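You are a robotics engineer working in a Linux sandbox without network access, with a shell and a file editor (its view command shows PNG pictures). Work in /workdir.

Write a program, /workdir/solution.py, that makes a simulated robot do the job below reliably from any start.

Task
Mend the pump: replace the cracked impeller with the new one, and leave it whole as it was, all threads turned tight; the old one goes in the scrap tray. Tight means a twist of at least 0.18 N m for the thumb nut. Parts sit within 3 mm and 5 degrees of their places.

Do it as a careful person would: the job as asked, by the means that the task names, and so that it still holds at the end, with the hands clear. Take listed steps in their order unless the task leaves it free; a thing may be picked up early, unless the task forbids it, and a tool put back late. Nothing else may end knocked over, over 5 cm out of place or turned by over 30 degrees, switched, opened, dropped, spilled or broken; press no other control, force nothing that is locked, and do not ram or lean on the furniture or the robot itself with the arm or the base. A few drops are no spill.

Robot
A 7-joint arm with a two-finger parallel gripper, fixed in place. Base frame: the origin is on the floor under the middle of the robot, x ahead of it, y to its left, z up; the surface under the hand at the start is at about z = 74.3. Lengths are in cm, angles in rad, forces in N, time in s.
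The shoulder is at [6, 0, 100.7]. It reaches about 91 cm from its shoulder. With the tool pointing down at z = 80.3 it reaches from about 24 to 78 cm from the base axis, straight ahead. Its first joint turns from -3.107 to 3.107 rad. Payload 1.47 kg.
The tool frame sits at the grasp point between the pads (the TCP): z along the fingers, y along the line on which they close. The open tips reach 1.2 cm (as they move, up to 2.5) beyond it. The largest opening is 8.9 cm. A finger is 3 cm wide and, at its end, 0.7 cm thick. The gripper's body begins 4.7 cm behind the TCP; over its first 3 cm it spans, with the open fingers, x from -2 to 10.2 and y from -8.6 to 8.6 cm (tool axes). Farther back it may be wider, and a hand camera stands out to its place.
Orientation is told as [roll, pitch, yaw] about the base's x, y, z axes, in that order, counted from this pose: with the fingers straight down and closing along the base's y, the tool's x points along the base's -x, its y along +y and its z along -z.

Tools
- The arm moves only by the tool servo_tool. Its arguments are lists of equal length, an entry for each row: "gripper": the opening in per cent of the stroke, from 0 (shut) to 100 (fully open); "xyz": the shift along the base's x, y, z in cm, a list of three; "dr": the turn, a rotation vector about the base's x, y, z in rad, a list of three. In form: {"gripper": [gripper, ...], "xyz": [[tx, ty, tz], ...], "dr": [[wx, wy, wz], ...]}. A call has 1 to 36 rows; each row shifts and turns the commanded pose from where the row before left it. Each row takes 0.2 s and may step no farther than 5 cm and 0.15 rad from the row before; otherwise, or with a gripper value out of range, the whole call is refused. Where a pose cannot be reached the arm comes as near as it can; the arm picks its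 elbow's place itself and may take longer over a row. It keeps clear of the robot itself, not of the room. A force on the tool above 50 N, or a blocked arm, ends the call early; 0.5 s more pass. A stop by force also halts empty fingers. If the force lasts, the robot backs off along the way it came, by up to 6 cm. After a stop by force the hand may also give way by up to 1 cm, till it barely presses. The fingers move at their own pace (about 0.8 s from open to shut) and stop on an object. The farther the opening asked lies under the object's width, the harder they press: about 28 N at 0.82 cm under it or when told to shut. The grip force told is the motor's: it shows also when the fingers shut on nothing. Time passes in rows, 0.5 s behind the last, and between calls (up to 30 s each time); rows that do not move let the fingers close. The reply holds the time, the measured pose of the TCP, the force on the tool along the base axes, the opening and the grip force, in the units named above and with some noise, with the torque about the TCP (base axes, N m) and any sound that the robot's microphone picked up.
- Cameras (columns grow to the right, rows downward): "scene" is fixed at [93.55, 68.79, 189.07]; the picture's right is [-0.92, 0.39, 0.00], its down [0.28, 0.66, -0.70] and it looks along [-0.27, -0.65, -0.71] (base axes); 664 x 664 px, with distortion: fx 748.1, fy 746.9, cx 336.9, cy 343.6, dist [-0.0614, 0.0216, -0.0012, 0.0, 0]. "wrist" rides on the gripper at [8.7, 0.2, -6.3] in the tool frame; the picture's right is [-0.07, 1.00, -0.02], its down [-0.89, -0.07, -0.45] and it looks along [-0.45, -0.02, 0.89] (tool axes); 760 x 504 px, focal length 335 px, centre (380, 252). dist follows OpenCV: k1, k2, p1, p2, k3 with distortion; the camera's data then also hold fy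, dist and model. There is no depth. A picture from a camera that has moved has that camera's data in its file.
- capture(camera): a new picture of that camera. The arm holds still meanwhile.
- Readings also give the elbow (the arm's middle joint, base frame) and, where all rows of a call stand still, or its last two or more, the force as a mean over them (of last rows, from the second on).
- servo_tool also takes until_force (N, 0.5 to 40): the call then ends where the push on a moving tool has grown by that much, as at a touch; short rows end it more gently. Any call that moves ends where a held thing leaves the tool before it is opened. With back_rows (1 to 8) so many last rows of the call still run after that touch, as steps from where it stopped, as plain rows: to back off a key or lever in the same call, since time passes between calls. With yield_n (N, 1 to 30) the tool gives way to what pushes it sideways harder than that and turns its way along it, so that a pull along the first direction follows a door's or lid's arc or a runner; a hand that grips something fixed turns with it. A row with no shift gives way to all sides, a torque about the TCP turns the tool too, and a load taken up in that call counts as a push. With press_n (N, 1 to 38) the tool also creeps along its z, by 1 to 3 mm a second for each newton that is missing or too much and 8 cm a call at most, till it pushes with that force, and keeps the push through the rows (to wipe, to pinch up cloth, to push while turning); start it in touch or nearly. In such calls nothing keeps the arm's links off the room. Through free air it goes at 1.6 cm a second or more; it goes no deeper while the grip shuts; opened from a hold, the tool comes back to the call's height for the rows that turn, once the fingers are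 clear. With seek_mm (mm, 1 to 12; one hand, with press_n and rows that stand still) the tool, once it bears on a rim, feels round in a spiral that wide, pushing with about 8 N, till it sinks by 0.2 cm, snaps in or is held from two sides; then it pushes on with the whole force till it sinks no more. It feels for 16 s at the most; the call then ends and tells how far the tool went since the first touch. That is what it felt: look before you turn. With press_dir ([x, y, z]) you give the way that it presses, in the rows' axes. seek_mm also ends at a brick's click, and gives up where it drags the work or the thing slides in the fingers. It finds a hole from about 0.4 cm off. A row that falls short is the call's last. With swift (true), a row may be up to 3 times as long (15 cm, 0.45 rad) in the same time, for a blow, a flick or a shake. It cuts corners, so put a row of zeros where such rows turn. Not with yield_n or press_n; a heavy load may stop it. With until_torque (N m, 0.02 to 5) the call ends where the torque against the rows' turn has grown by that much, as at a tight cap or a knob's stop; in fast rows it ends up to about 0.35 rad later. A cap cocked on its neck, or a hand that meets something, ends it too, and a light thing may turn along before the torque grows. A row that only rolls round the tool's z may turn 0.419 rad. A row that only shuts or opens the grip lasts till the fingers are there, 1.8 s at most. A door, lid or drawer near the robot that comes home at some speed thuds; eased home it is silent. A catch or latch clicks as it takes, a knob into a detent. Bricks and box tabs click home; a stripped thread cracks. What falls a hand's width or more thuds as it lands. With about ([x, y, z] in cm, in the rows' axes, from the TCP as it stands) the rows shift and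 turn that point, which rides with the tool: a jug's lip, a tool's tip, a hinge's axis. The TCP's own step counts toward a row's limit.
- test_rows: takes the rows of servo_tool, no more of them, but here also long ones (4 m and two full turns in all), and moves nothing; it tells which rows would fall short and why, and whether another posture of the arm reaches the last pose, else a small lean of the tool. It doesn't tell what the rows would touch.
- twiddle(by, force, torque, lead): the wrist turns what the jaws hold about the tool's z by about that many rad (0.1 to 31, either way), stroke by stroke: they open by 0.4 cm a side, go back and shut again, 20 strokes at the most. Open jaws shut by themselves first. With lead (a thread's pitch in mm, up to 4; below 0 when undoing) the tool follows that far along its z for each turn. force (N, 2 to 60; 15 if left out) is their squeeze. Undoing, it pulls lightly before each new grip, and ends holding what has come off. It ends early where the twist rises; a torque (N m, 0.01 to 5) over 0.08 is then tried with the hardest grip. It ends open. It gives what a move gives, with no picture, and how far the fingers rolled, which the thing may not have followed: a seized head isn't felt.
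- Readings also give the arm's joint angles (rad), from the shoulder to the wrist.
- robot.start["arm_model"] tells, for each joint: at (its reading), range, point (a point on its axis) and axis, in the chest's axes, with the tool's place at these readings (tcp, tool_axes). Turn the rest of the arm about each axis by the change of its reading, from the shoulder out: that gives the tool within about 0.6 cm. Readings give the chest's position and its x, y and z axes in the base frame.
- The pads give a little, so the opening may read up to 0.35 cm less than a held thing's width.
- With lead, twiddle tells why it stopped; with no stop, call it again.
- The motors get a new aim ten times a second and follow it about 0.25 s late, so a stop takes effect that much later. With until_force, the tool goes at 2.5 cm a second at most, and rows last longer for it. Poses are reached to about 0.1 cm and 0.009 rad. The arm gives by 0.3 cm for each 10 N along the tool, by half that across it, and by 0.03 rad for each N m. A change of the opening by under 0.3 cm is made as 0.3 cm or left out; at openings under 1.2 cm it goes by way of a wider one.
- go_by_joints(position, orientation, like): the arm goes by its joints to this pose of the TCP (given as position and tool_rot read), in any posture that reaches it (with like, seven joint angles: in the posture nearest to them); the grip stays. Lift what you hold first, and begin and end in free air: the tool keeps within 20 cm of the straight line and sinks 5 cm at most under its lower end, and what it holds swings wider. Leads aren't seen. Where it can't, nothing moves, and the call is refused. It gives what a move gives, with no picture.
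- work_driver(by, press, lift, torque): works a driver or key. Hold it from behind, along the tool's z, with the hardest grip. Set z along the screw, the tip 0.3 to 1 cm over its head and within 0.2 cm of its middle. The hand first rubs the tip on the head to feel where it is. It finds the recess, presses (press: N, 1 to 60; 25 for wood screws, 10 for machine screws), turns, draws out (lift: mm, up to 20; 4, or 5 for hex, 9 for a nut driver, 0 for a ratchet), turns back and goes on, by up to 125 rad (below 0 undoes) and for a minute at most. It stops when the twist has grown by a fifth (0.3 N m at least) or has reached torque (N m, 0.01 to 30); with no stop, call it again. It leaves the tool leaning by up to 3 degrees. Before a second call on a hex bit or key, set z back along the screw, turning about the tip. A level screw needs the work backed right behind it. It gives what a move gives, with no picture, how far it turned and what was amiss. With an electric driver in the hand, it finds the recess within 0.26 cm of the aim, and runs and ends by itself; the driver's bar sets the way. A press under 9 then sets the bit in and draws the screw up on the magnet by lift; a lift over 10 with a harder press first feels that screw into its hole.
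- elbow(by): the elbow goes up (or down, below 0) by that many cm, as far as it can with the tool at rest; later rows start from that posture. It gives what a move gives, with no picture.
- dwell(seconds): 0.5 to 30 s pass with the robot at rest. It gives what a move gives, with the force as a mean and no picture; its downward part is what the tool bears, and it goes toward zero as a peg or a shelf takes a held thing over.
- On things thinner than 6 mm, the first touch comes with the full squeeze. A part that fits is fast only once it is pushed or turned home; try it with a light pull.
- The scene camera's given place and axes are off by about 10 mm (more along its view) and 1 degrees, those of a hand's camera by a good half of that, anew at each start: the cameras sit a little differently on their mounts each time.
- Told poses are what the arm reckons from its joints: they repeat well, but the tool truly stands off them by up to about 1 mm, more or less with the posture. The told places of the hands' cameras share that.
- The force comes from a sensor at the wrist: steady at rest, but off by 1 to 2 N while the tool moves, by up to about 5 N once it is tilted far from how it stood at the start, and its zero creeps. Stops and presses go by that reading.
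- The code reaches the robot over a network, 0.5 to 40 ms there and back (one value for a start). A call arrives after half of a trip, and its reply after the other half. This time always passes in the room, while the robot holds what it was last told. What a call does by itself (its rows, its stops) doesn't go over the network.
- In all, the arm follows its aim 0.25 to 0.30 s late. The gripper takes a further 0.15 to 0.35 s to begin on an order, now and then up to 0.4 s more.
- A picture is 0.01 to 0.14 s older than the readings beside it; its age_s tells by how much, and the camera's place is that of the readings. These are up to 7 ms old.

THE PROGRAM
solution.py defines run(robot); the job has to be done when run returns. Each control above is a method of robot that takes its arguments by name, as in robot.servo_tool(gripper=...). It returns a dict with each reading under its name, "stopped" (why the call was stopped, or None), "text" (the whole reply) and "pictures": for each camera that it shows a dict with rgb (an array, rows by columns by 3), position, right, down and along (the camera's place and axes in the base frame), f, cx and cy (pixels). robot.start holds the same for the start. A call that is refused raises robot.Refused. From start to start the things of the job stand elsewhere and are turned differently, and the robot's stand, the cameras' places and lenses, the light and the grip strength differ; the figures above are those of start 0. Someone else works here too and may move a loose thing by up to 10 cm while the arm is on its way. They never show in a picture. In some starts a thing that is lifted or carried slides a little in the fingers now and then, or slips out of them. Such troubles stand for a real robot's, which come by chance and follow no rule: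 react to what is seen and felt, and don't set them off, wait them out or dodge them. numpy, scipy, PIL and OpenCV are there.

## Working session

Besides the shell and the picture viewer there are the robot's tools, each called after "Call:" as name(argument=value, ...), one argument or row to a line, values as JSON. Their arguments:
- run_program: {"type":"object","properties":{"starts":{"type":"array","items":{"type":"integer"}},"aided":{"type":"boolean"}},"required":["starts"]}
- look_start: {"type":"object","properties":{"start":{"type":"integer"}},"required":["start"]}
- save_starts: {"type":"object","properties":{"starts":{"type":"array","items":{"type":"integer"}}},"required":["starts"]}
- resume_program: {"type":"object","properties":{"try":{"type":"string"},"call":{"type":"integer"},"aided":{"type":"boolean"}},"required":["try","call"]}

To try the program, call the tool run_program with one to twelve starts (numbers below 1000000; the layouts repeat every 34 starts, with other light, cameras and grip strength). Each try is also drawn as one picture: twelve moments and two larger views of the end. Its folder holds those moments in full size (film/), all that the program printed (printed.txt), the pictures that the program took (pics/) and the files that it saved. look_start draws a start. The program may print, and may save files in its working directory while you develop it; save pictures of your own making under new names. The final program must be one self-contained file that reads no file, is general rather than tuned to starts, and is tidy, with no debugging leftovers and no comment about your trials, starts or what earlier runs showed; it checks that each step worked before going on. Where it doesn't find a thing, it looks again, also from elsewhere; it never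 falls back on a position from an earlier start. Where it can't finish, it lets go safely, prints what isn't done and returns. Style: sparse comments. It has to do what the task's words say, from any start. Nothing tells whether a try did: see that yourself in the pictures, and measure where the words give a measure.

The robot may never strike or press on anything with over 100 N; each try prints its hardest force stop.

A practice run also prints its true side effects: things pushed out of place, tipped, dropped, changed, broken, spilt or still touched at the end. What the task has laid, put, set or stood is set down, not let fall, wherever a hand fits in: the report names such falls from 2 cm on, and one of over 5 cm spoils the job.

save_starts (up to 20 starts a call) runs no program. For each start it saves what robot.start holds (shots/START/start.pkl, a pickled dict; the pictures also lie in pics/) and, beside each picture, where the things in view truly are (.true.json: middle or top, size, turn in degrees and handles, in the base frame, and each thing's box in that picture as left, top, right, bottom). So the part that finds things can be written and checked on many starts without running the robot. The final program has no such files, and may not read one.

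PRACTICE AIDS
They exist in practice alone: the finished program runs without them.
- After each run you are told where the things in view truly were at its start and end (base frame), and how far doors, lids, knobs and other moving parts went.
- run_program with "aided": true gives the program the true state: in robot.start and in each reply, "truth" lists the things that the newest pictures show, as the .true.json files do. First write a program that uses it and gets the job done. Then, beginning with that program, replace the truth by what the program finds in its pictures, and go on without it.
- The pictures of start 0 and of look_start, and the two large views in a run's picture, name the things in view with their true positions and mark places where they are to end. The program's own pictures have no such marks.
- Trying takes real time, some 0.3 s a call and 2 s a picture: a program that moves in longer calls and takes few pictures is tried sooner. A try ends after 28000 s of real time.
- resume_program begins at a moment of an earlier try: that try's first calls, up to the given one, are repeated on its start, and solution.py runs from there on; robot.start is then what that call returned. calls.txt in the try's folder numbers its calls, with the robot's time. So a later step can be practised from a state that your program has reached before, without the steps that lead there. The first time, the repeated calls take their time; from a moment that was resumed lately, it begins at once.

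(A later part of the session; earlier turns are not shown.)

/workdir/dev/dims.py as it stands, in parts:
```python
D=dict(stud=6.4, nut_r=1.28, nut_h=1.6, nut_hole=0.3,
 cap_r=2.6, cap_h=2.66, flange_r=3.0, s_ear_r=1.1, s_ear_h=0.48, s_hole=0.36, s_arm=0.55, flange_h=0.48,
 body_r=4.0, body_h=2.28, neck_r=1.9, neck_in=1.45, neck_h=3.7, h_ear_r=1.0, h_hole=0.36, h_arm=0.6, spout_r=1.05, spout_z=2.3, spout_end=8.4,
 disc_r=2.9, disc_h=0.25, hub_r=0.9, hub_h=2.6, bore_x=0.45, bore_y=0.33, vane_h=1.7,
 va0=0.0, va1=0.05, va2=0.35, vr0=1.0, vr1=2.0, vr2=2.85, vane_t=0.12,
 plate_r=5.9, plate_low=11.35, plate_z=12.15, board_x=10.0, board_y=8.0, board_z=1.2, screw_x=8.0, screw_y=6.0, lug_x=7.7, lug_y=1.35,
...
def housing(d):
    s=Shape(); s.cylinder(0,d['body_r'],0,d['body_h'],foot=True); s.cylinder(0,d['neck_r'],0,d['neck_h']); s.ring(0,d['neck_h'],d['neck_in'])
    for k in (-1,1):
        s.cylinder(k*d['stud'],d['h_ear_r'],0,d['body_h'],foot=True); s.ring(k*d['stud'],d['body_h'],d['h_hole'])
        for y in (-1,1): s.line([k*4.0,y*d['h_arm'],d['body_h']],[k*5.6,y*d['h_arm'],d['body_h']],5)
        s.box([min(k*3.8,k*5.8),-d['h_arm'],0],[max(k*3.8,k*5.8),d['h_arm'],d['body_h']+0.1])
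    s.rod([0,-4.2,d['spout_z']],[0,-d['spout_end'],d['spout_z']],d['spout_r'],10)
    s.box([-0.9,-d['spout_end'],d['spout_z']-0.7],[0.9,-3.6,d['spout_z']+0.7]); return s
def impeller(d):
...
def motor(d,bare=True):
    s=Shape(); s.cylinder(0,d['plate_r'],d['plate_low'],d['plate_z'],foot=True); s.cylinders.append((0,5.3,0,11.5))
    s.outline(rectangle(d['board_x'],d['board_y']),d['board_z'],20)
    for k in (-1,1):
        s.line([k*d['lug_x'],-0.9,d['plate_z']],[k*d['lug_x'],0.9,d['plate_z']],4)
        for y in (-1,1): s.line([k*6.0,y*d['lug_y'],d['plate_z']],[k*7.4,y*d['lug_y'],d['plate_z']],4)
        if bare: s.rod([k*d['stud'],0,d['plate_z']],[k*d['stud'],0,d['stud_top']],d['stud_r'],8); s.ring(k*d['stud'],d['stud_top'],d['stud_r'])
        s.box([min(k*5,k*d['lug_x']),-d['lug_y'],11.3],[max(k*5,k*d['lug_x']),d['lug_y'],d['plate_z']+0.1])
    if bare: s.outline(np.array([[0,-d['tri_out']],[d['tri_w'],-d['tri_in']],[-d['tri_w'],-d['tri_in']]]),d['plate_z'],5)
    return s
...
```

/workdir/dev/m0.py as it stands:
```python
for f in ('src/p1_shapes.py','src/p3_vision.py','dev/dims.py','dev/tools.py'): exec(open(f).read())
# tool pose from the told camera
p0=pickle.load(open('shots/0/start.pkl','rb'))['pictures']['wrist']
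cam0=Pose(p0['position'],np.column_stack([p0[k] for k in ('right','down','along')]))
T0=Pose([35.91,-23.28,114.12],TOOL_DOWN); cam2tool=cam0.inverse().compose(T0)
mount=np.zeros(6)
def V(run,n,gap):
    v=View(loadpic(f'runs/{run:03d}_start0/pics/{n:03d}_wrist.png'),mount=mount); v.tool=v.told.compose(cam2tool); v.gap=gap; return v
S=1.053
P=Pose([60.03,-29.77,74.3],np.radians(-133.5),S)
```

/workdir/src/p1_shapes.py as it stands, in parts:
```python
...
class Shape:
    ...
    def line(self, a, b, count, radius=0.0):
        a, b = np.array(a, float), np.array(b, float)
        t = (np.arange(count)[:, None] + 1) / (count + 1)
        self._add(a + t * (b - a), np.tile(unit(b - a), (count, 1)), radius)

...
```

```bash
cd /workdir && cat dev/ba.py dev/base1.py dev/D.json; cat solution.py | head -150
```

```text
exec(open('dev/m0.py').read())
mount[:]=np.load('dev/mount0.npy')
def ring(self, x, z, r, y=0.0):
    count=40; a = (np.arange(count) + 0.5) * 2 * np.pi / count
    self._add(np.c_[x + r * np.cos(a), y + r * np.sin(a), np.full(count, z)], np.c_[-np.sin(a), np.cos(a), np.zeros(count)], coaxial=x == 0 and y == 0)
Shape.ring=ring
if os.path.exists('dev/D.json'): D.update(json.load(open('dev/D.json')))
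builders={'p%d'%k:(lambda d,k=k:pump(d,k)) for k in range(5)}; builders.update(nut=nut,strainer=strainer,housing=housing,impeller=impeller)
r=np.radians
poses={'P':Pose([60.06,-29.7,74.3],r(-133.2)),'imp':Pose([24.9,-33.9,74.3],r(53)),'nut':Pose([58.3,-3.85,74.3]),'st':Pose([70.8,-9.6,74.3],r(-133)),'ho':Pose([66.69,3.7,74.3],r(-137)),
 'sth':Pose([60.1,-29.8,95.6],r(-133)),'hoh':Pose([60.0,-29.8,94.05],r(-133.6)),'old':Pose([41.5,-40.6,74.7],r(-133))}
spread={'P':[1,1,0,0,0,.1],'imp':[1,1,.1,0,0,.1],'nut':[1,1,.1,0,0,0],'st':[1,1,.1,0,0,.1],'ho':[1,1,.1,0,0,.1],'sth':[.3,.3,.1,.01,.01,.1],'hoh':[.3,.3,.1,.01,.01,.1],'old':[1,1,.1,0,0,.1]}
obs=[(V(4,n,8.88),'p4','P') for n in (2,5,8,11,13,17,19,23,25)]+[(V(4,n,8.88),'impeller','imp') for n in (31,33)]
obs+=[(V(9,n,8.88),'p3','P') for n in (147,149)]+[(V(9,n,8.88),'p2','P') for n in (171,173,175)]
obs+=[(V(9,157,5.45),'strainer','sth'),(V(9,165,6.67),'strainer','st'),(V(9,167,6.67),'strainer','st'),(V(9,141,4.47),'nut','nut'),(V(9,143,4.47),'nut','nut')]
obs+=[(V(10,188,4),'housing','hoh'),(V(10,196,5.33),'housing','ho'),(V(10,198,5.33),'housing','ho'),(V(10,228,3.55),'impeller','old')]
obs+=[(V(10,n,4.45),'p1','P') for n in (202,204,206)]+[(V(10,n,8.88),'p0','P') for n in (234,236,238,240)]
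keys=[k for k in D if k not in ('stud','screw_x','screw_y','vr0','vr1','vr2','spout_end')]
pk=list(poses); nd=len(keys)
sig=np.r_[[.6]*3+[.02]*3,0.05,1e-3 if len(sys.argv)>1 else 1e-6,[0.5]*nd,np.concatenate([np.array(spread[k])+1e-7 for k in pk])]
x=np.zeros(len(sig)); x[:6]=mount; f0=obs[0][0].focal.copy()
def state(x):
    d=dict(D); d.update({k:D[k]+x[8+i] for i,k in enumerate(keys)})
    ps={}
    for i,k in enumerate(pk):
        p=poses[k].nudged(np.r_[x[8+nd+6*i:8+nd+6*i+6],0]); p.scale=S*(1+x[6]); ps[k]=p
    for v,_,_ in obs: v.focal=f0*(1+10*x[7])
    return {k:b(d) for k,b in builders.items()},ps,d
for reach in (10,8,6,6,5,4,4,3,3,2,2,2):
    mount[:]=x[:6]; shp,ps,d=state(x)
    E=[Edges(v,shp[s],ps[p]) for v,s,p in obs]; M=[e.match(reach) for e in E]
    off=np.concatenate([m[0] for m in M]); cl=np.concatenate([m[1] for m in M]); J=[]
    for i in range(len(x)):
        y=x.copy(); y[i]+=1e-4; s2,p2,_=state(y); col=[]
        for (v,s,p),e in zip(obs,E):
            cam=v.camera(y[:6]); pts=s2[s].seen_from(p2[p].to_local(cam.p))[0][e.keep]
            col.append(((v.project(p2[p].to_world(pts),cam)-e.px)*e.normal).sum(1)/1e-4)
        J.append(np.concatenate(col))
    J=np.array(J).T; w=cl/(1+(off/(0.35*reach))**2)
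    H=J.T@(J*w[:,None])+np.diag(sig**-2.); x+=np.linalg.solve(H,J.T@(off*w)-x/sig**2)
    print(reach,np.mean(cl*np.exp(-0.5*(off/0.9)**2)).round(3),end='; ')
mount[:]=x[:6]; shp,ps,d=state(x); sd=np.sqrt(np.diag(np.linalg.inv(H)))
print('\nmount',mount.round(4),'scale',S*(1+x[6]),'f',10*x[7])
print({k:(round(d[k],3)) for i,k in enumerate(keys)})
for k in pk: print(k,ps[k].p.round(2),np.degrees(ps[k].yaw).round(1),np.degrees(ps[k].tilt).round(1),end=' | ')
print([round(agreement([v],shp[s],ps[p]),2) for v,s,p in obs])
json.dump(d,open('dev/D.json','w')); np.save('dev/mount0.npy',mount)
ims=[draw(v,shp[s],ps[p],3) for v,s,p in obs]
sheet([ims[i] for i in (5,9,13,15,16,21,25,30,20)],'v/a.png',3,620)
import numpy as np, cv2, pickle
from scipy.spatial.transform import Rotation as Rot
Z=np.array([0,0,1.])
def Rz(a): return Rot.from_rotvec([0,0,a]).as_matrix()
def tip(g): return np.interp(g,[0,1.8,2.7,4,5.28,7.08,8.88],[2.35,2.44,2.44,2.33,2.15,1.76,1.15])
def pct(g): return float(np.clip(g/8.88*100,0,100))
SKIP=('t','position','tool_rot','wrist_force','ft_torque','finger_gap','gripper_force','joint angles','elbow','chest position','chest axes',"joints allow a turn about the tool's z of",'mean force','stops so far')
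class Arm:
    def __init__(s, robot):
        s.r = robot; s.last = robot.start; s.grip = 100.
        if 'position' not in s.last: s.last=robot.dwell(seconds=0.5)
        s.sync()
    def sync(s): s.cp=s.p; s.cR=s.R; s.cyaw=s.yaw
    @property
    def p(s): return np.array(s.last['position'], float)
    @property
    def F(s): return np.array(s.last['wrist_force'], float)
    @property
    def R(s): return Rot.from_euler('xyz', s.last['tool_rot']).as_matrix()
    @property
    def yaw(s):
        y = s.last['tool_rot'][2]; q=s.last['joint angles']
        ref = np.pi+q[0]+q[2]-q[6]
        return y+2*np.pi*round((ref-y)/2/np.pi)
    def call(s, name, **k):
        l=s.last = getattr(s.r,name)(**k)
        print(name[:5], 't',l['t'],'p',l['position'],'r',l['tool_rot'],'F',l['wrist_force'],'T',l['ft_torque'],'gap',l['finger_gap'],l['gripper_force'],'q7',l['joint angles'][6])
        extra=[x for x in s.last['text'].split('\n') if x.split(':')[0] not in SKIP]
        if extra: print('    ',extra)
        if name!='servo_tool' and name!='dwell': s.sync()
        return s.last
    def rows(s, xyz, dr=None, grip=None, **k):
        n=len(xyz); xyz=np.array(xyz,float); dr=np.zeros((n,3)) if dr is None else np.array(dr,float)
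        g=[s.grip]*n if grip is None else list(grip); s.grip=g[-1]
        l=s.call('servo_tool',gripper=g,xyz=xyz.tolist(),dr=dr.tolist(),**k)
        if l['stopped'] or 'out of reach' in l['text'] or 'press_n' in k or 'yield_n' in k: s.sync()
        else:
            s.cp=s.cp+xyz.sum(0); s.cyaw+=dr[:,2].sum()
            for w in dr: s.cR=Rot.from_rotvec(w).as_matrix()@s.cR
        return l
    def go(s, p=None, yaw=None, grip=None, tilt=0., step=3., **k):
        p = s.cp if p is None else np.array(p,float)
        yaw = s.cyaw if yaw is None else yaw
        if grip is not None: s.grip=grip
        dy = yaw-s.cyaw
        Rt = Rz(yaw)@Rot.from_rotvec([0,tilt,0]).as_matrix()
        e = Rot.from_matrix(Rz(-dy)@Rt@s.cR.T).as_rotvec()
        d = p-s.cp
        n = int(max(1,np.ceil(np.linalg.norm(d)/step),np.ceil((abs(dy)+np.linalg.norm(e))/0.14)))
        Rk=[Rz(dy*i/n)@Rot.from_rotvec(e*i/n).as_matrix() for i in range(n+1)]
        dr=[Rot.from_matrix(Rk[i+1]@Rk[i].T).as_rotvec().tolist() for i in range(n)]
        for i in range(0,n,36):
            m=len(dr[i:i+36])
            if s.rows([d/n]*m,dr[i:i+36],**k)['stopped']: break
        return s.last
    def settle(s,p,tol=0.05):
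        for i in range(4):
            e=np.array(p)-s.p
            if np.linalg.norm(e[:2])<tol: break
            s.rows([e]); s.cp=np.array(p,float)
    def jaws(s,g,n=1): return s.rows([[0,0,0]]*n,grip=[g]*n)
    def snap(s,cam='wrist'):
        s.cap=r=s.r.capture(camera=cam)
        return r['pictures'][cam]
    def touch(a,depth,f=3,step=0.1):
        n=int(depth/step); return a.rows([[0,0,-step]]*n,until_force=f)
def things(r,name): return [t for t in r['truth'] if t['name']==name]
def tell(a,*names):
    print('   TRUE',[(t['name'],t['centre'],t['size'],t['yaw'],t['tilt'],t['foot_top_z']) for t in a.cap['truth'] if 'centre' in t and any(n in t['name'] for n in names)])
{"stud": 6.4, "nut_r": 1.2827785695356841, "nut_h": 1.6411168110522347, "nut_hole": 0.27124839493547354, "cap_r": 2.501719412836403, "cap_h": 2.7148049086785586, "flange_r": 3.0117849216844923, "s_ear_r": 1.0866295954390408, "s_ear_h": 0.4932851731323782, "s_hole": 0.3333144654144633, "s_arm": 0.5929094478684795, "flange_h": 0.2169764067635882, "body_r": 4.0074164326202775, "body_h": 2.3035714574321764, "neck_r": 1.8928532998439187, "neck_in": 1.463274491294346, "neck_h": 3.7171685510321057, "h_ear_r": 1.0033123521693759, "h_hole": 0.315557727084367, "h_arm": 0.6079328476499611, "spout_r": 0.9238214305445105, "spout_z": 2.446118765897041, "spout_end": 8.4, "disc_r": 2.922184495784073, "disc_h": 0.22919916455099235, "hub_r": 0.9148493806971298, "hub_h": 2.4759846741642493, "bore_x": 0.4610976722182324, "bore_y": 0.311623477894557, "vane_h": 1.4442185949932314, "va0": -0.02926644526060843, "va1": 0.0893518169658784, "va2": 0.3333466006878402, "vr0": 1.0, "vr1": 2.0, "vr2": 2.85, "vane_t": 0.13644565127739142, "plate_r": 5.994620689001854, "plate_low": 11.078028372521898, "plate_z": 12.21999378813328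, "board_x": 10.002735706833008, "board_y": 7.991802831889701, "board_z": 1.1100995080581817, "screw_x": 8.0, "screw_y": 6.0, "lug_x": 7.7942210250051795, "lug_y": 1.4189780177090916, "stud_top": 15.80837852655299, "stud_r": 0.2149109559188542, "imp_z": 12.46726103296516, "tri_in": 4.196652633338899, "tri_out": 6.370979502292983, "tri_w": 0.6501437136121612, "blade_x": 0.3360992069969131, "blade_y": 0.19756221852738212, "blade_top": 14.066966386923704, "collar_r": 0.7239983654683202}import numpy as np, cv2, pickle
from scipy.spatial.transform import Rotation as Rot
Z=np.array([0,0,1.])
def Rz(a): return Rot.from_rotvec([0,0,a]).as_matrix()
def tip(g): return np.interp(g,[0,1.8,2.7,4,5.28,7.08,8.88],[2.35,2.44,2.44,2.33,2.15,1.76,1.15])
def pct(g): return float(np.clip(g/8.88*100,0,100))
SKIP=('t','position','tool_rot','wrist_force','ft_torque','finger_gap','gripper_force','joint angles','elbow','chest position','chest axes',"joints allow a turn about the tool's z of",'mean force','stops so far')
class Arm:
    def __init__(s, robot):
        s.r = robot; s.last = robot.start; s.grip = 100.
        if 'position' not in s.last: s.last=robot.dwell(seconds=0.5)
        s.sync()
    def sync(s): s.cp=s.p; s.cR=s.R; s.cyaw=s.yaw
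    @property
    def p(s): return np.array(s.last['position'], float)
    @property
    def F(s): return np.array(s.last['wrist_force'], float)
    @property
    def R(s): return Rot.from_euler('xyz', s.last['tool_rot']).as_matrix()
    @property
    def yaw(s):
        y = s.last['tool_rot'][2]; q=s.last['joint angles']
        ref = np.pi+q[0]+q[2]-q[6]
        return y+2*np.pi*round((ref-y)/2/np.pi)
    def call(s, name, **k):
        l=s.last = getattr(s.r,name)(**k)
        print(name[:5], 't',l['t'],'p',l['position'],'r',l['tool_rot'],'F',l['wrist_force'],'T',l['ft_torque'],'gap',l['finger_gap'],l['gripper_force'],'q7',l['joint angles'][6])
        extra=[x for x in s.last['text'].split('\n') if x.split(':')[0] not in SKIP]
        if extra: print('    ',extra)
        if name!='servo_tool' and name!='dwell': s.sync()
        return s.last
    def rows(s, xyz, dr=None, grip=None, **k):
        n=len(xyz); xyz=np.array(xyz,float); dr=np.zeros((n,3)) if dr is None else np.array(dr,float)
        g=[s.grip]*n if grip is None else list(grip); s.grip=g[-1]
        l=s.call('servo_tool',gripper=g,xyz=xyz.tolist(),dr=dr.tolist(),**k)
        if l['stopped'] or 'out of reach' in l['text'] or 'press_n' in k or 'yield_n' in k: s.sync()
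        else:
            s.cp=s.cp+xyz.sum(0); s.cyaw+=dr[:,2].sum()
            for w in dr: s.cR=Rot.from_rotvec(w).as_matrix()@s.cR
        return l
    def go(s, p=None, yaw=None, grip=None, tilt=0., step=3., **k):
        p = s.cp if p is None else np.array(p,float)
        yaw = s.cyaw if yaw is None else yaw
        if grip is not None: s.grip=grip
        dy = yaw-s.cyaw
        Rt = Rz(yaw)@Rot.from_rotvec([0,tilt,0]).as_matrix()
        e = Rot.from_matrix(Rz(-dy)@Rt@s.cR.T).as_rotvec()
        d = p-s.cp
        n = int(max(1,np.ceil(np.linalg.norm(d)/step),np.ceil((abs(dy)+np.linalg.norm(e))/0.14)))
        Rk=[Rz(dy*i/n)@Rot.from_rotvec(e*i/n).as_matrix() for i in range(n+1)]
        dr=[Rot.from_matrix(Rk[i+1]@Rk[i].T).as_rotvec().tolist() for i in range(n)]
        for i in range(0,n,36):
            m=len(dr[i:i+36])
            if s.rows([d/n]*m,dr[i:i+36],**k)['stopped']: break
        return s.last
    def settle(s,p,tol=0.05):
        for i in range(4):
            e=np.array(p)-s.p
            if np.linalg.norm(e[:2])<tol: break
            s.rows([e]); s.cp=np.array(p,float)
    def jaws(s,g,n=1): return s.rows([[0,0,0]]*n,grip=[g]*n)
    def snap(s,cam='wrist'):
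        s.cap=r=s.r.capture(camera=cam)
        return r['pictures'][cam]
    def touch(a,depth,f=3,step=0.1):
        n=int(depth/step); return a.rows([[0,0,-step]]*n,until_force=f)
def things(r,name): return [t for t in r['truth'] if t['name']==name]
def tell(a,*names):
    print('   TRUE',[(t['name'],t['centre'],t['size'],t['yaw'],t['tilt'],t['foot_top_z']) for t in a.cap['truth'] if 'centre' in t and any(n in t['name'] for n in names)])
def run(robot):
    a=Arm(robot)
    c=np.array([60.02,-29.78,0]); py=np.radians(-133); u=np.array([np.cos(py),np.sin(py),0]); v=np.array([-u[1],u[0],0])
    y0=py+np.pi
    def pick(s,z,yaw,g):
        s=np.array(list(s)+[0])
        a.go(s+Z*98,yaw,g); a.go(s+Z*(z+3)); a.go(s+Z*z,step=1); a.settle(s+Z*z); a.jaws(0); a.go(s+Z*(z+3),step=1); a.go(s+Z*98)
    pick((24.9,-33.9),78.6,np.radians(53),35)
    a.go(c+Z*98,y0); a.go(c+Z*94); a.settle(c+Z*94); a.snap(); tell(a,'new')
    a.touch(3,4); a.snap(); tell(a,'new')
    for f in (8,15,25):
        a.rows([[0,0,0]]*8,press_n=f)
    a.snap(); tell(a,'new')
    a.jaws(35); a.go(c+Z*95); a.snap(); tell(a,'new'); a.go(c+Z*99)
    ph=np.radians(-137); s=np.array([65.1,5.4])+2.33*np.array([-np.sin(ph),np.cos(ph)])
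    pick(s,79.25,ph+np.pi,60)
    a.go(c+Z*98,y0); a.go(c+Z*96.8); a.settle(c+Z*96.8); a.snap(); tell(a,'hous')
    a.touch(3,4); a.touch(3,4); a.snap(); tell(a,'hous')
    a.rows([[0,0,0]]*8,press_n=10)
    a.jaws(60); a.go(c+Z*96); a.snap(); tell(a,'hous'); a.go(c+Z*99)
    pick((70.8,-9.6),77.6,y0,75)
    a.go(c+Z*98,y0); a.go(c+Z*95); a.settle(c+Z*95); a.snap(); tell(a,'strain')
    a.touch(3,4); a.snap(); tell(a,'strain')
    a.rows([[0,0,0]]*8,press_n=10)
    a.jaws(75); a.go(c+Z*97); a.snap(); tell(a,'strain'); a.go(c+Z*99)
    pick((54.4,-8.2),77.0,y0,45)
    n=np.array([55.4,-34.6,0])
    a.go(n+Z*98,y0); a.go(n+Z*95); a.settle(n+Z*95); a.snap(); tell(a,'nut')
    a.touch(3,3); a.snap(); tell(a,'nut')
```

View /workdir/start0/pics/000_scene.png

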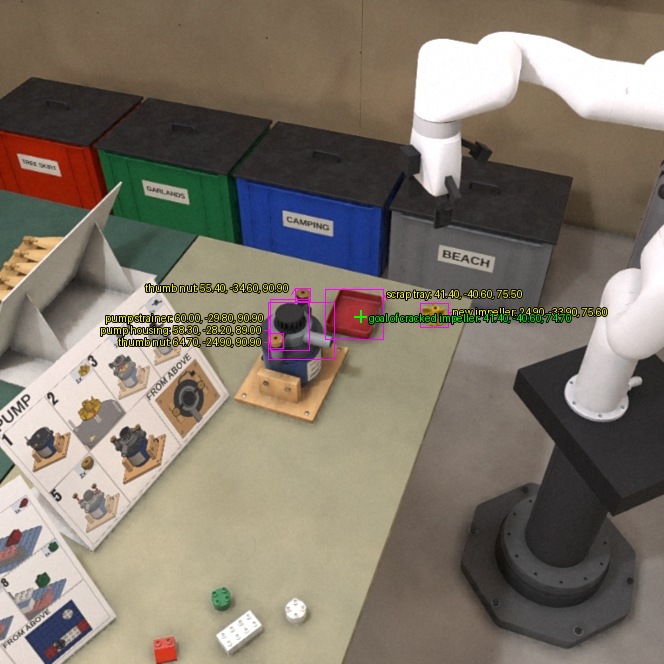

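View /workdir/v/a.png

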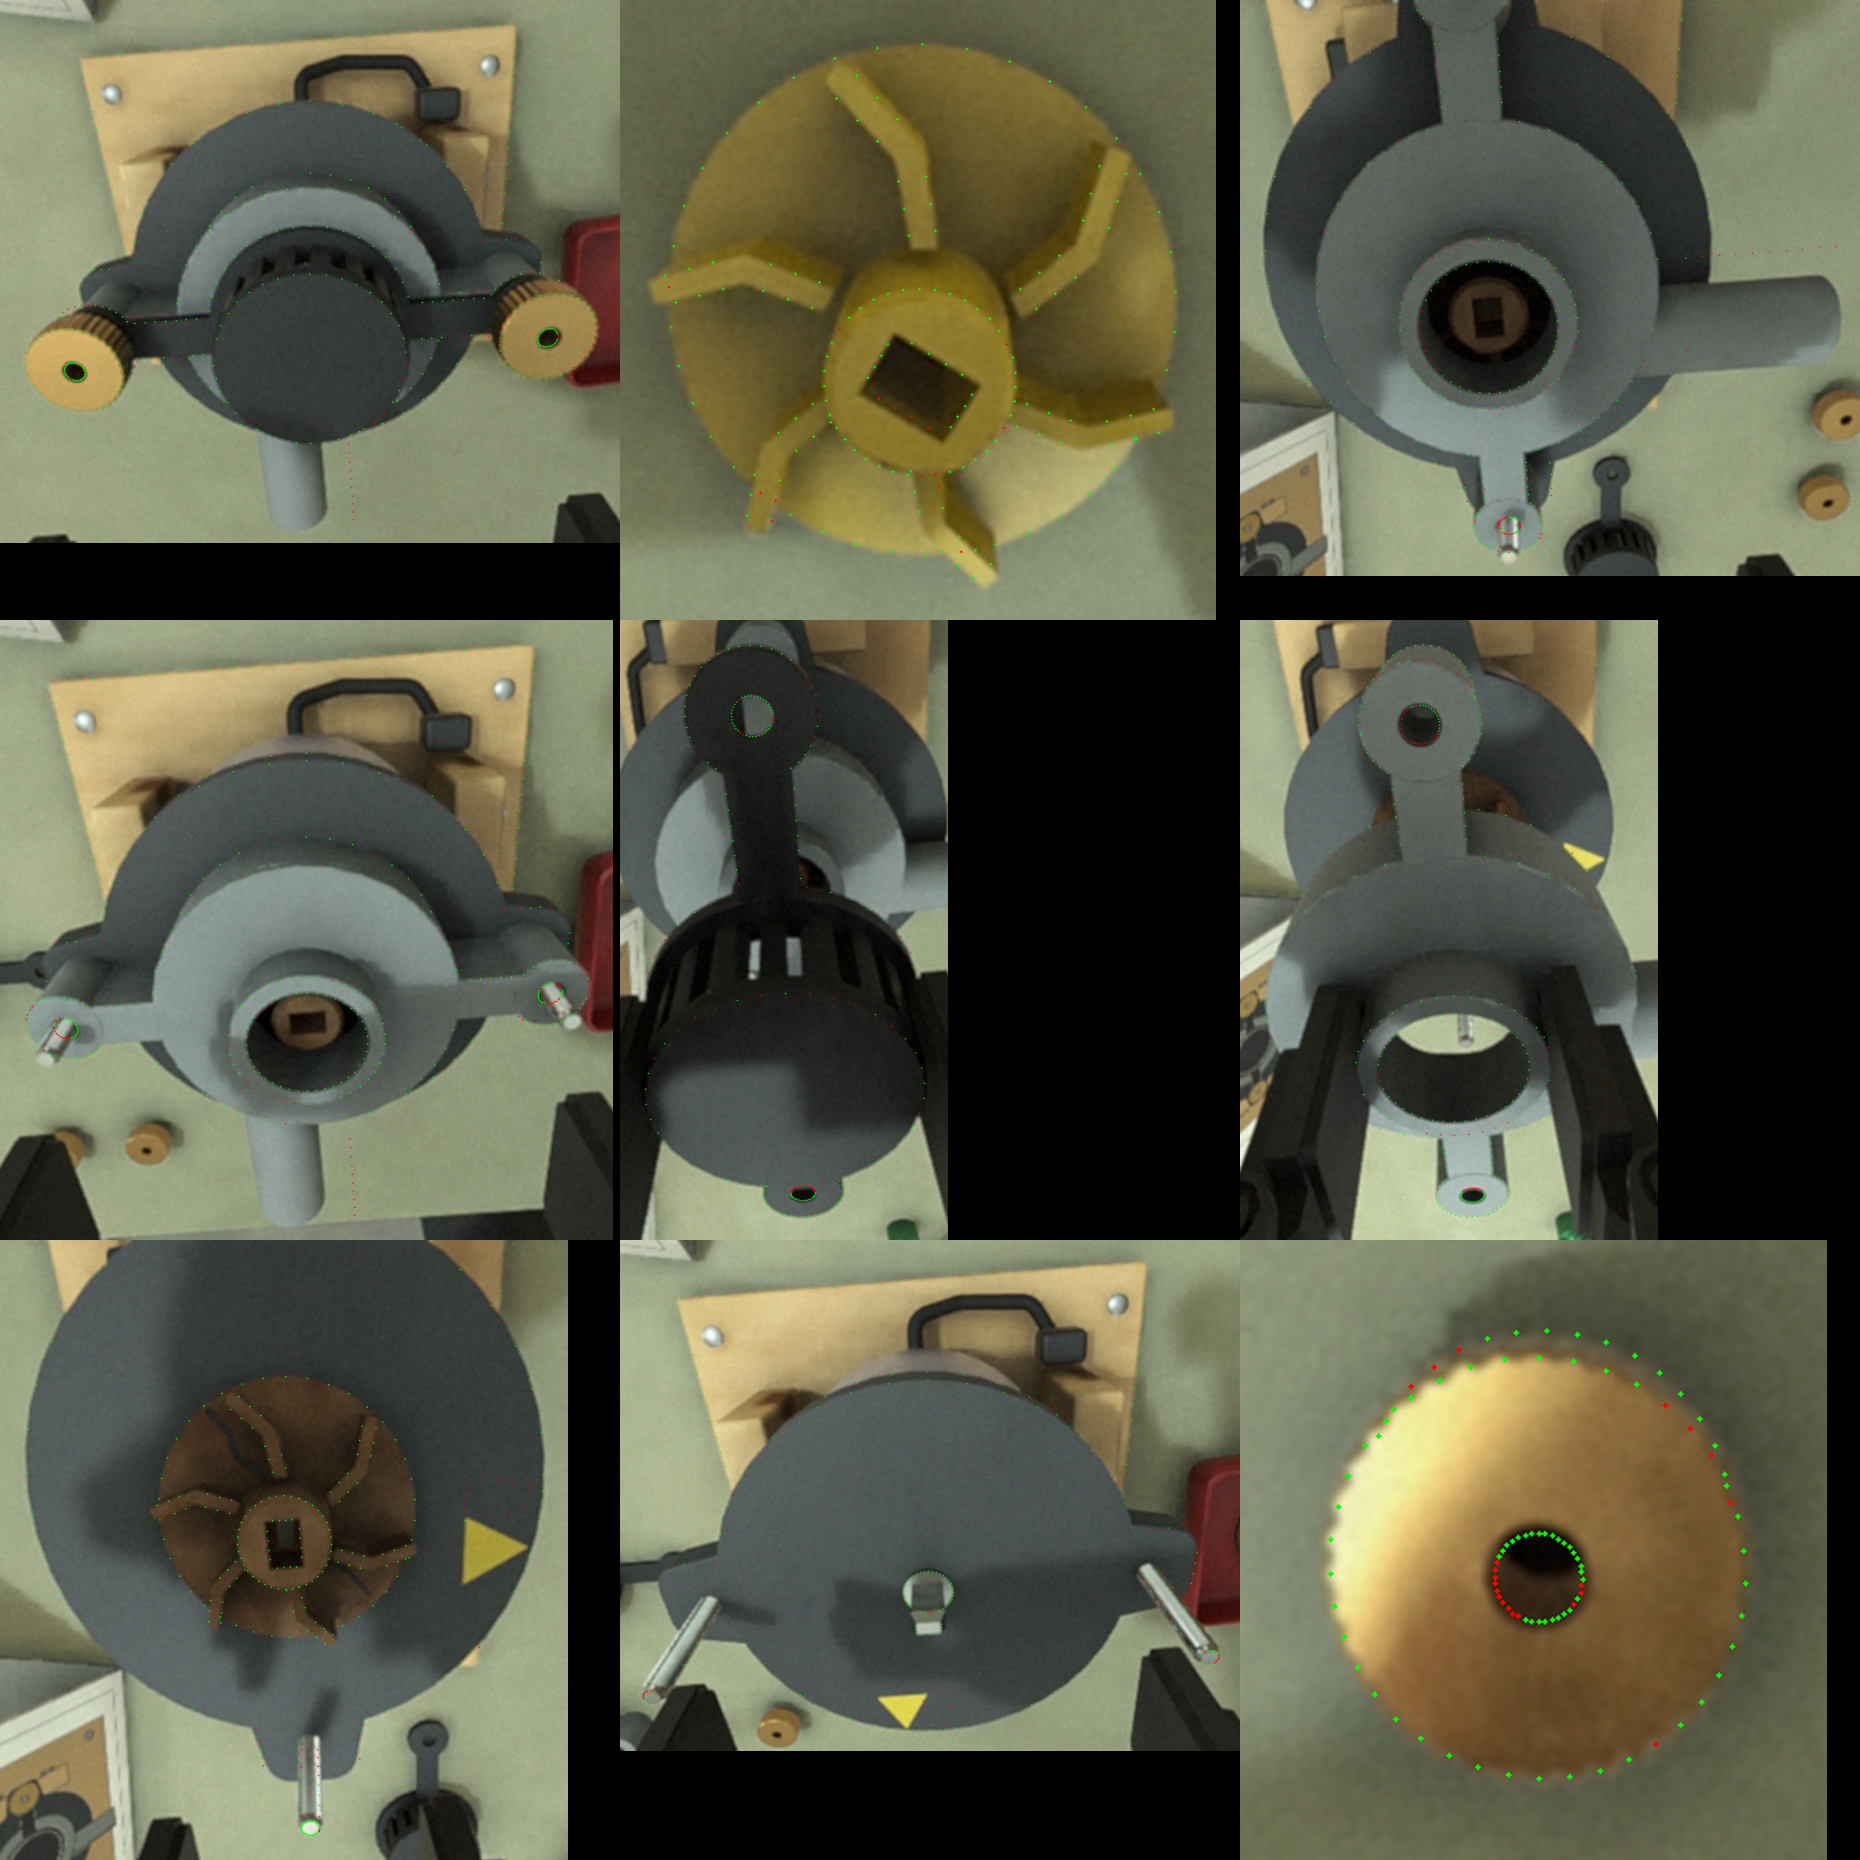

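```bash
cd /workdir && python - <<'E'
import json,re
d=json.load(open('dev/D.json')); d.update(spout_x=-1.2,spout_z=1.2,spout_r=1.05,tri_in=4.3,tri_out=5.7,tri_w=0.75,tri_x=-1.1,spout_end=8.4); json.dump(d,open('dev/D.json','w'))
s=open('dev/dims.py').read()
s=s.replace("s.rod([0,-4.2,d['spout_z']],[0,-d['spout_end'],d['spout_z']],d['spout_r'],10)","s.rod([d['spout_x'],-4.2,d['spout_z']],[d['spout_x'],-d['spout_end'],d['spout_z']],d['spout_r'],10); s.line([d['spout_x']-0.3,-d['spout_end'],d['spout_z']+d['spout_r']-0.02],[d['spout_x']+0.3,-d['spout_end'],d['spout_z']+d['spout_r']-0.02],4)")
s=s.replace("s.box([-0.9,-d['spout_end'],d['spout_z']-0.7],[0.9,-3.6,d['spout_z']+0.7])","s.box([d['spout_x']-0.8,-d['spout_end'],d['spout_z']-0.6],[d['spout_x']+0.8,-3.6,d['spout_z']+0.6])")
s=s.replace("np.array([[0,-d['tri_out']],[d['tri_w'],-d['tri_in']],[-d['tri_w'],-d['tri_in']]])","np.array([[0,-d['tri_out']],[d['tri_w'],-d['tri_in']],[-d['tri_w'],-d['tri_in']]])+[d['tri_x'],0]")
open('dev/dims.py','w').write(s)
s=open('dev/ba.py').read().replace(",'spout_end')",")"); open('dev/ba.py','w').write(s)
E
time python dev/ba.py
```

```text
10 0.426; 8 0.638; 6 0.667; 6 0.676; 5 0.686; 4 0.696; 4 0.698; 3 0.705; 3 0.706; 2 0.711; 2 0.712; 2 0.712; 
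mount [ 5.588e-01  4.670e-02 -2.593e-01  3.000e-04  2.100e-03  1.410e-02] scale 1.046767060646964 f -1.05590872438939e-07
{'nut_r': np.float64(1.282), 'nut_h': np.float64(1.64), 'nut_hole': np.float64(0.271), 'cap_r': np.float64(2.501), 'cap_h': np.float64(2.715), 'flange_r': np.float64(3.011), 's_ear_r': np.float64(1.087), 's_ear_h': np.float64(0.494), 's_hole': np.float64(0.333), 's_arm': np.float64(0.593), 'flange_h': np.float64(0.216), 'body_r': np.float64(4.007), 'body_h': np.float64(2.292), 'neck_r': np.float64(1.893), 'neck_in': np.float64(1.463), 'neck_h': np.float64(3.706), 'h_ear_r': np.float64(1.004), 'h_hole': np.float64(0.317), 'h_arm': np.float64(0.608), 'spout_r': np.float64(1.145), 'spout_z': np.float64(1.19), 'spout_end': np.float64(8.457), 'disc_r': np.float64(2.921), 'disc_h': np.float64(0.229), 'hub_r': np.float64(0.915), 'hub_h': np.float64(2.476), 'bore_x': np.float64(0.461), 'bore_y': np.float64(0.312), 'vane_h': np.float64(1.444), 'va0': np.float64(-0.03), 'va1': np.float64(0.09), 'va2': np.float64(0.334), 'vane_t': np.float64(0.136), 'plate_r': np.float64(5.989), 'plate_low': np.float64(11.056), 'plate_z': np.float64(12.233), 'board_x': np.float64(9.998), 'board_y': np.float64(7.989), 'board_z': np.float64(1.119), 'lug_x': np.float64(7.784), 'lug_y': np.float64(1.419), 'stud_top': np.float64(15.809), 'stud_r': np.float64(0.212), 'imp_z': np.float64(12.469), 'tri_in': np.float64(4.197), 'tri_out': np.float64(5.845), 'tri_w': np.float64(0.878), 'blade_x': np.float64(0.335), 'blade_y': np.float64(0.198), 'blade_top': np.float64(14.069), 'collar_r': np.float64(0.724), 'spout_x': np.float64(-1.213), 'tri_x': np.float64(-1.209)}
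P [ 60.06 -29.7   74.3 ] -133.5 0.0 | imp [ 24.89 -33.81  74.33] 52.9 0.0 | nut [58.32 -3.77 74.26] 0.0 0.0 | st [70.75 -9.59 74.31] -133.6 0.0 | ho [66.71  3.74 74.27] -136.7 0.0 | sth [ 60.04 -29.75  95.63] -133.6 0.0 | hoh [ 60.04 -29.75  94.12] -133.6 0.2 | old [ 41.51 -40.53  74.7 ] -133.5 0.0 | [0.75, 0.7, 0.73, 0.7, 0.59, 0.77, 0.77, 0.69, 0.59, 0.8, 0.73, 0.73, 0.72, 0.66, 0.69, 0.71, 0.69, 0.74, 0.79, 0.82, 0.67, 0.71, 0.71, 0.72, 0.79, 0.82, 0.69, 0.74, 0.73, 0.67, 0.77, 0.65]
real	0m16.761s
user	0m17.893s
sys	0m0.432s
```

```bash
cd /workdir && python - <<'E'
import json,glob
import numpy as np
for s in range(34):
    T={}
    for c in ('scene','wrist'):
        d=json.load(open(f'shots/{s}/pics/000_{c}.true.json'))
        d=d if isinstance(d,list) else d.get('things',d)
        for t in d:
            if 'centre' in t: T.setdefault(t['name'],t)
    if s==0: print(list(T)); print(T.get('scrap tray'))
    print(s,[(k[:9],T[k]['centre'],T[k]['size'],T[k]['yaw'],T[k]['tilt']) for k in ('scrap tray','new impeller','pump strainer') if k in T])
E
cat dev/mont.py
```

```text
['new impeller', 'pump housing', 'pump strainer', 'thumb nut', 'scrap tray']
{'name': 'scrap tray', 'centre': [41.4, -40.6, 75.5], 'size': [12.4, 10.1, 2.5], 'yaw': -129.0, 'tilt': 0, 'foot_top_z': [74.3, 76.8], 'box': [325, 289, 383, 339]}
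0 [('scrap tra', [41.4, -40.6, 75.5], [12.4, 10.1, 2.5], -129.0, 0), ('new impel', [24.9, -33.9, 75.6], [6.1, 6.1, 2.7], 53.0, 0), ('pump stra', [60.0, -29.8, 90.9], [15.8, 6.3, 2.8], -133.0, 0)]
1 [('scrap tra', [38.6, -42.0, 75.0], [12.3, 10.1, 2.6], -27.0, 0), ('new impel', [22.3, -37.0, 74.9], [5.5, 5.5, 2.5], -13.0, 0), ('pump stra', [51.4, -24.9, 88.8], [14.3, 5.7, 2.6], -121.0, 0)]
2 [('scrap tra', [17.4, -62.4, 75.7], [12.1, 10.1, 2.5], -128.0, 0), ('new impel', [12.0, -47.8, 75.7], [5.6, 5.6, 2.5], 136.0, 0), ('pump stra', [38.4, -46.9, 89.8], [14.5, 5.8, 2.6], -142.0, 0)]
3 [('new impel', [12.1, -43.9, 74.4], [5.8, 5.8, 2.6], -79.0, 0), ('pump stra', [42.4, -43.9, 88.8], [14.9, 6.0, 2.7], -146.0, 0)]
4 [('new impel', [22.7, -49.1, 76.2], [5.5, 5.5, 2.5], 107.0, 0), ('pump stra', [36.2, -57.5, 90.1], [14.3, 5.7, 2.6], -148.0, 0)]
5 [('new impel', [61.4, -23.4, 75.4], [5.6, 5.6, 2.5], 44.0, 0), ('pump stra', [52.1, -36.5, 89.3], [14.4, 5.7, 2.6], -133.0, 0)]
6 [('scrap tra', [50.5, -46.5, 76.2], [12.4, 10.2, 2.5], -138.0, 0), ('new impel', [40.7, -32.2, 76.3], [5.8, 5.8, 2.6], 99.0, 0), ('pump stra', [55.1, -26.5, 90.7], [14.9, 6.0, 2.7], -120.0, 0)]
7 [('new impel', [31.7, -38.4, 74.7], [5.9, 5.9, 2.7], 54.0, 0), ('pump stra', [53.6, -45.1, 89.6], [15.4, 6.2, 2.8], -132.0, 0)]
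8 [('new impel', [37.7, -36.3, 75.1], [6.0, 6.0, 2.7], -86.0, 0), ('pump stra', [56.1, -43.2, 90.2], [15.6, 6.2, 2.8], -141.0, 0)]
9 [('new impel', [26.2, -23.0, 75.6], [5.8, 5.8, 2.6], 137.0, 0), ('pump stra', [46.1, -32.9, 90.1], [14.9, 6.0, 2.7], -130.0, 0)]
10 [('scrap tra', [31.0, -41.6, 75.7], [11.7, 9.9, 2.6], -144.0, 0), ('new impel', [34.9, -29.7, 75.7], [5.7, 5.7, 2.5], 65.0, 0), ('pump stra', [51.7, -33.0, 89.9], [14.6, 5.9, 2.6], -135.0, 0)]
11 [('new impel', [39.0, -45.3, 74.7], [5.5, 5.5, 2.4], 134.0, 0), ('pump stra', [55.3, -40.3, 88.4], [14.1, 5.6, 2.5], -127.0, 0)]
12 [('scrap tra', [17.0, -62.9, 74.3], [12.3, 10.1, 2.6], 126.0, 0), ('new impel', [10.2, -40.3, 74.4], [6.3, 6.3, 2.8], -124.0, 0), ('pump stra', [31.5, -50.2, 90.1], [16.2, 6.5, 2.9], -150.0, 0)]
13 [('scrap tra', [36.1, -52.9, 76.9], [12.1, 10.3, 2.4], 106.0, 6), ('new impel', [21.0, -47.9, 76.3], [6.3, 6.3, 2.8], -78.0, 0), ('pump stra', [46.7, -40.6, 92.1], [16.2, 6.5, 2.9], -138.0, 0)]
14 [('new impel', [29.7, -36.9, 75.6], [5.7, 5.7, 2.6], 32.0, 0), ('pump stra', [53.9, -26.1, 90.0], [14.8, 5.9, 2.7], -131.0, 0)]
15 [('new impel', [44.5, -25.8, 74.8], [5.9, 5.9, 2.7], 10.0, 0), ('pump stra', [62.4, -31.1, 89.7], [15.4, 6.1, 2.8], -128.0, 0)]
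16 [('new impel', [48.2, -30.5, 75.8], [6.2, 6.2, 2.8], -129.0, 0), ('pump stra', [64.3, -26.4, 91.3], [16.0, 6.4, 2.9], -122.0, 0)]
17 [('new impel', [46.8, -27.3, 75.8], [6.2, 6.2, 2.8], -142.0, 0), ('pump stra', [61.1, -29.5, 91.2], [15.9, 6.4, 2.9], -125.0, 0)]
18 [('new impel', [31.3, -29.4, 74.9], [6.2, 6.2, 2.8], -97.0, 0), ('pump stra', [49.8, -40.0, 90.3], [15.9, 6.4, 2.9], -136.0, 0)]
19 [('new impel', [30.7, -38.9, 74.5], [5.9, 5.9, 2.6], 128.0, 0), ('pump stra', [43.4, -42.8, 89.2], [15.2, 6.1, 2.7], -137.0, 0)]
20 [('scrap tra', [28.7, -54.8, 75.7], [11.6, 10.1, 2.5], -176.0, 0), ('new impel', [30.8, -27.2, 75.8], [5.8, 5.8, 2.6], -9.0, 0), ('pump stra', [43.9, -39.7, 90.2], [14.9, 6.0, 2.7], -140.0, 0)]
21 [('new impel', [43.9, -30.5, 75.6], [5.9, 5.9, 2.6], -61.0, 0), ('pump stra', [61.6, -27.8, 90.4], [15.2, 6.1, 2.7], -130.0, 0)]
22 [('new impel', [19.6, -52.3, 75.8], [6.0, 6.0, 2.7], -34.0, 0), ('pump stra', [46.4, -45.0, 90.9], [15.6, 6.2, 2.8], -145.0, 0)]
23 [('scrap tra', [24.7, -50.6, 75.5], [12.4, 9.9, 2.5], 19.0, 0), ('new impel', [32.8, -38.7, 75.6], [6.0, 6.0, 2.7], -136.0, 0), ('pump stra', [46.5, -42.9, 90.6], [15.5, 6.2, 2.8], -138.0, 0)]
24 [('new impel', [15.5, -53.5, 74.3], [5.4, 5.4, 2.4], 76.0, 0), ('pump stra', [45.5, -54.2, 87.8], [14.0, 5.6, 2.5], -148.0, 0)]
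25 [('new impel', [43.5, -49.8, 74.4], [5.4, 5.4, 2.4], -6.0, 0), ('pump stra', [58.6, -33.2, 87.9], [13.9, 5.5, 2.5], -128.0, 0)]
26 [('new impel', [50.4, -13.5, 75.9], [5.9, 5.9, 2.6], 51.0, 0), ('pump stra', [59.4, -26.5, 90.7], [15.2, 6.1, 2.7], -132.0, 0)]
27 [('new impel', [32.9, -25.4, 75.1], [5.5, 5.5, 2.5], -168.0, 0), ('pump stra', [50.1, -37.4, 89.0], [14.3, 5.7, 2.6], -136.0, 0)]
28 [('new impel', [22.4, -38.6, 75.5], [6.0, 6.0, 2.7], 128.0, 0), ('pump stra', [42.8, -46.6, 90.6], [15.5, 6.2, 2.8], -140.0, 0)]
29 [('new impel', [23.3, -46.1, 75.4], [6.1, 6.1, 2.7], 104.0, 0), ('pump stra', [52.8, -38.5, 90.7], [15.8, 6.3, 2.8], -131.0, 0)]
30 [('new impel', [33.5, -35.3, 74.3], [5.4, 5.4, 2.4], -27.0, 0), ('pump stra', [59.2, -35.9, 87.8], [14.0, 5.6, 2.5], -133.0, 0)]
31 [('new impel', [12.9, -46.2, 75.4], [6.0, 6.0, 2.7], -106.0, 0), ('pump stra', [36.2, -52.4, 90.4], [15.5, 6.2, 2.8], -150.0, 0)]
32 [('new impel', [23.4, -39.9, 76.2], [5.7, 5.7, 2.6], -165.0, 0), ('pump stra', [43.2, -45.9, 90.5], [14.8, 5.9, 2.7], -141.0, 0)]
33 [('new impel', [32.2, -48.7, 75.4], [5.8, 5.8, 2.6], -101.0, 0), ('pump stra', [51.9, -34.4, 90.1], [15.1, 6.0, 2.7], -132.0, 0)]
import sys
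from PIL import Image, ImageDraw
# mont.py out cols scale [crop l,t,r,b | -] files...
out,cols,sc,crop=sys.argv[1],int(sys.argv[2]),float(sys.argv[3]),sys.argv[4]
ims=[]
for f in sys.argv[5:]:
    im=Image.open(f).convert('RGB')
    if crop!='-': im=im.crop(tuple(int(x) for x in crop.split(',')))
    im=im.resize((int(im.width*sc),int(im.height*sc)),Image.LANCZOS)
    ImageDraw.Draw(im).text((3,3),'/'.join(f.split('/')[-3::2]),fill=(255,0,255)); ims.append(im)
w=max(i.width for i in ims); h=max(i.height for i in ims)
W=Image.new('RGB',(w*cols,h*((len(ims)+cols-1)//cols)))
for i,im in enumerate(ims): W.paste(im,((i%cols)*w,(i//cols)*h))
W.save(out)
```

```bash
cd /workdir && python dev/mont.py v/b.png 5 0.5 - $(for s in 0 1 2 3 4 5 6 7 8 9 10 11 12 13 14 15 16 17 18 19 20 21 22 23 24 25 26 27 28 29; do echo shots/$s/pics/000_wrist.png; done)
```

```text
(no output)
```

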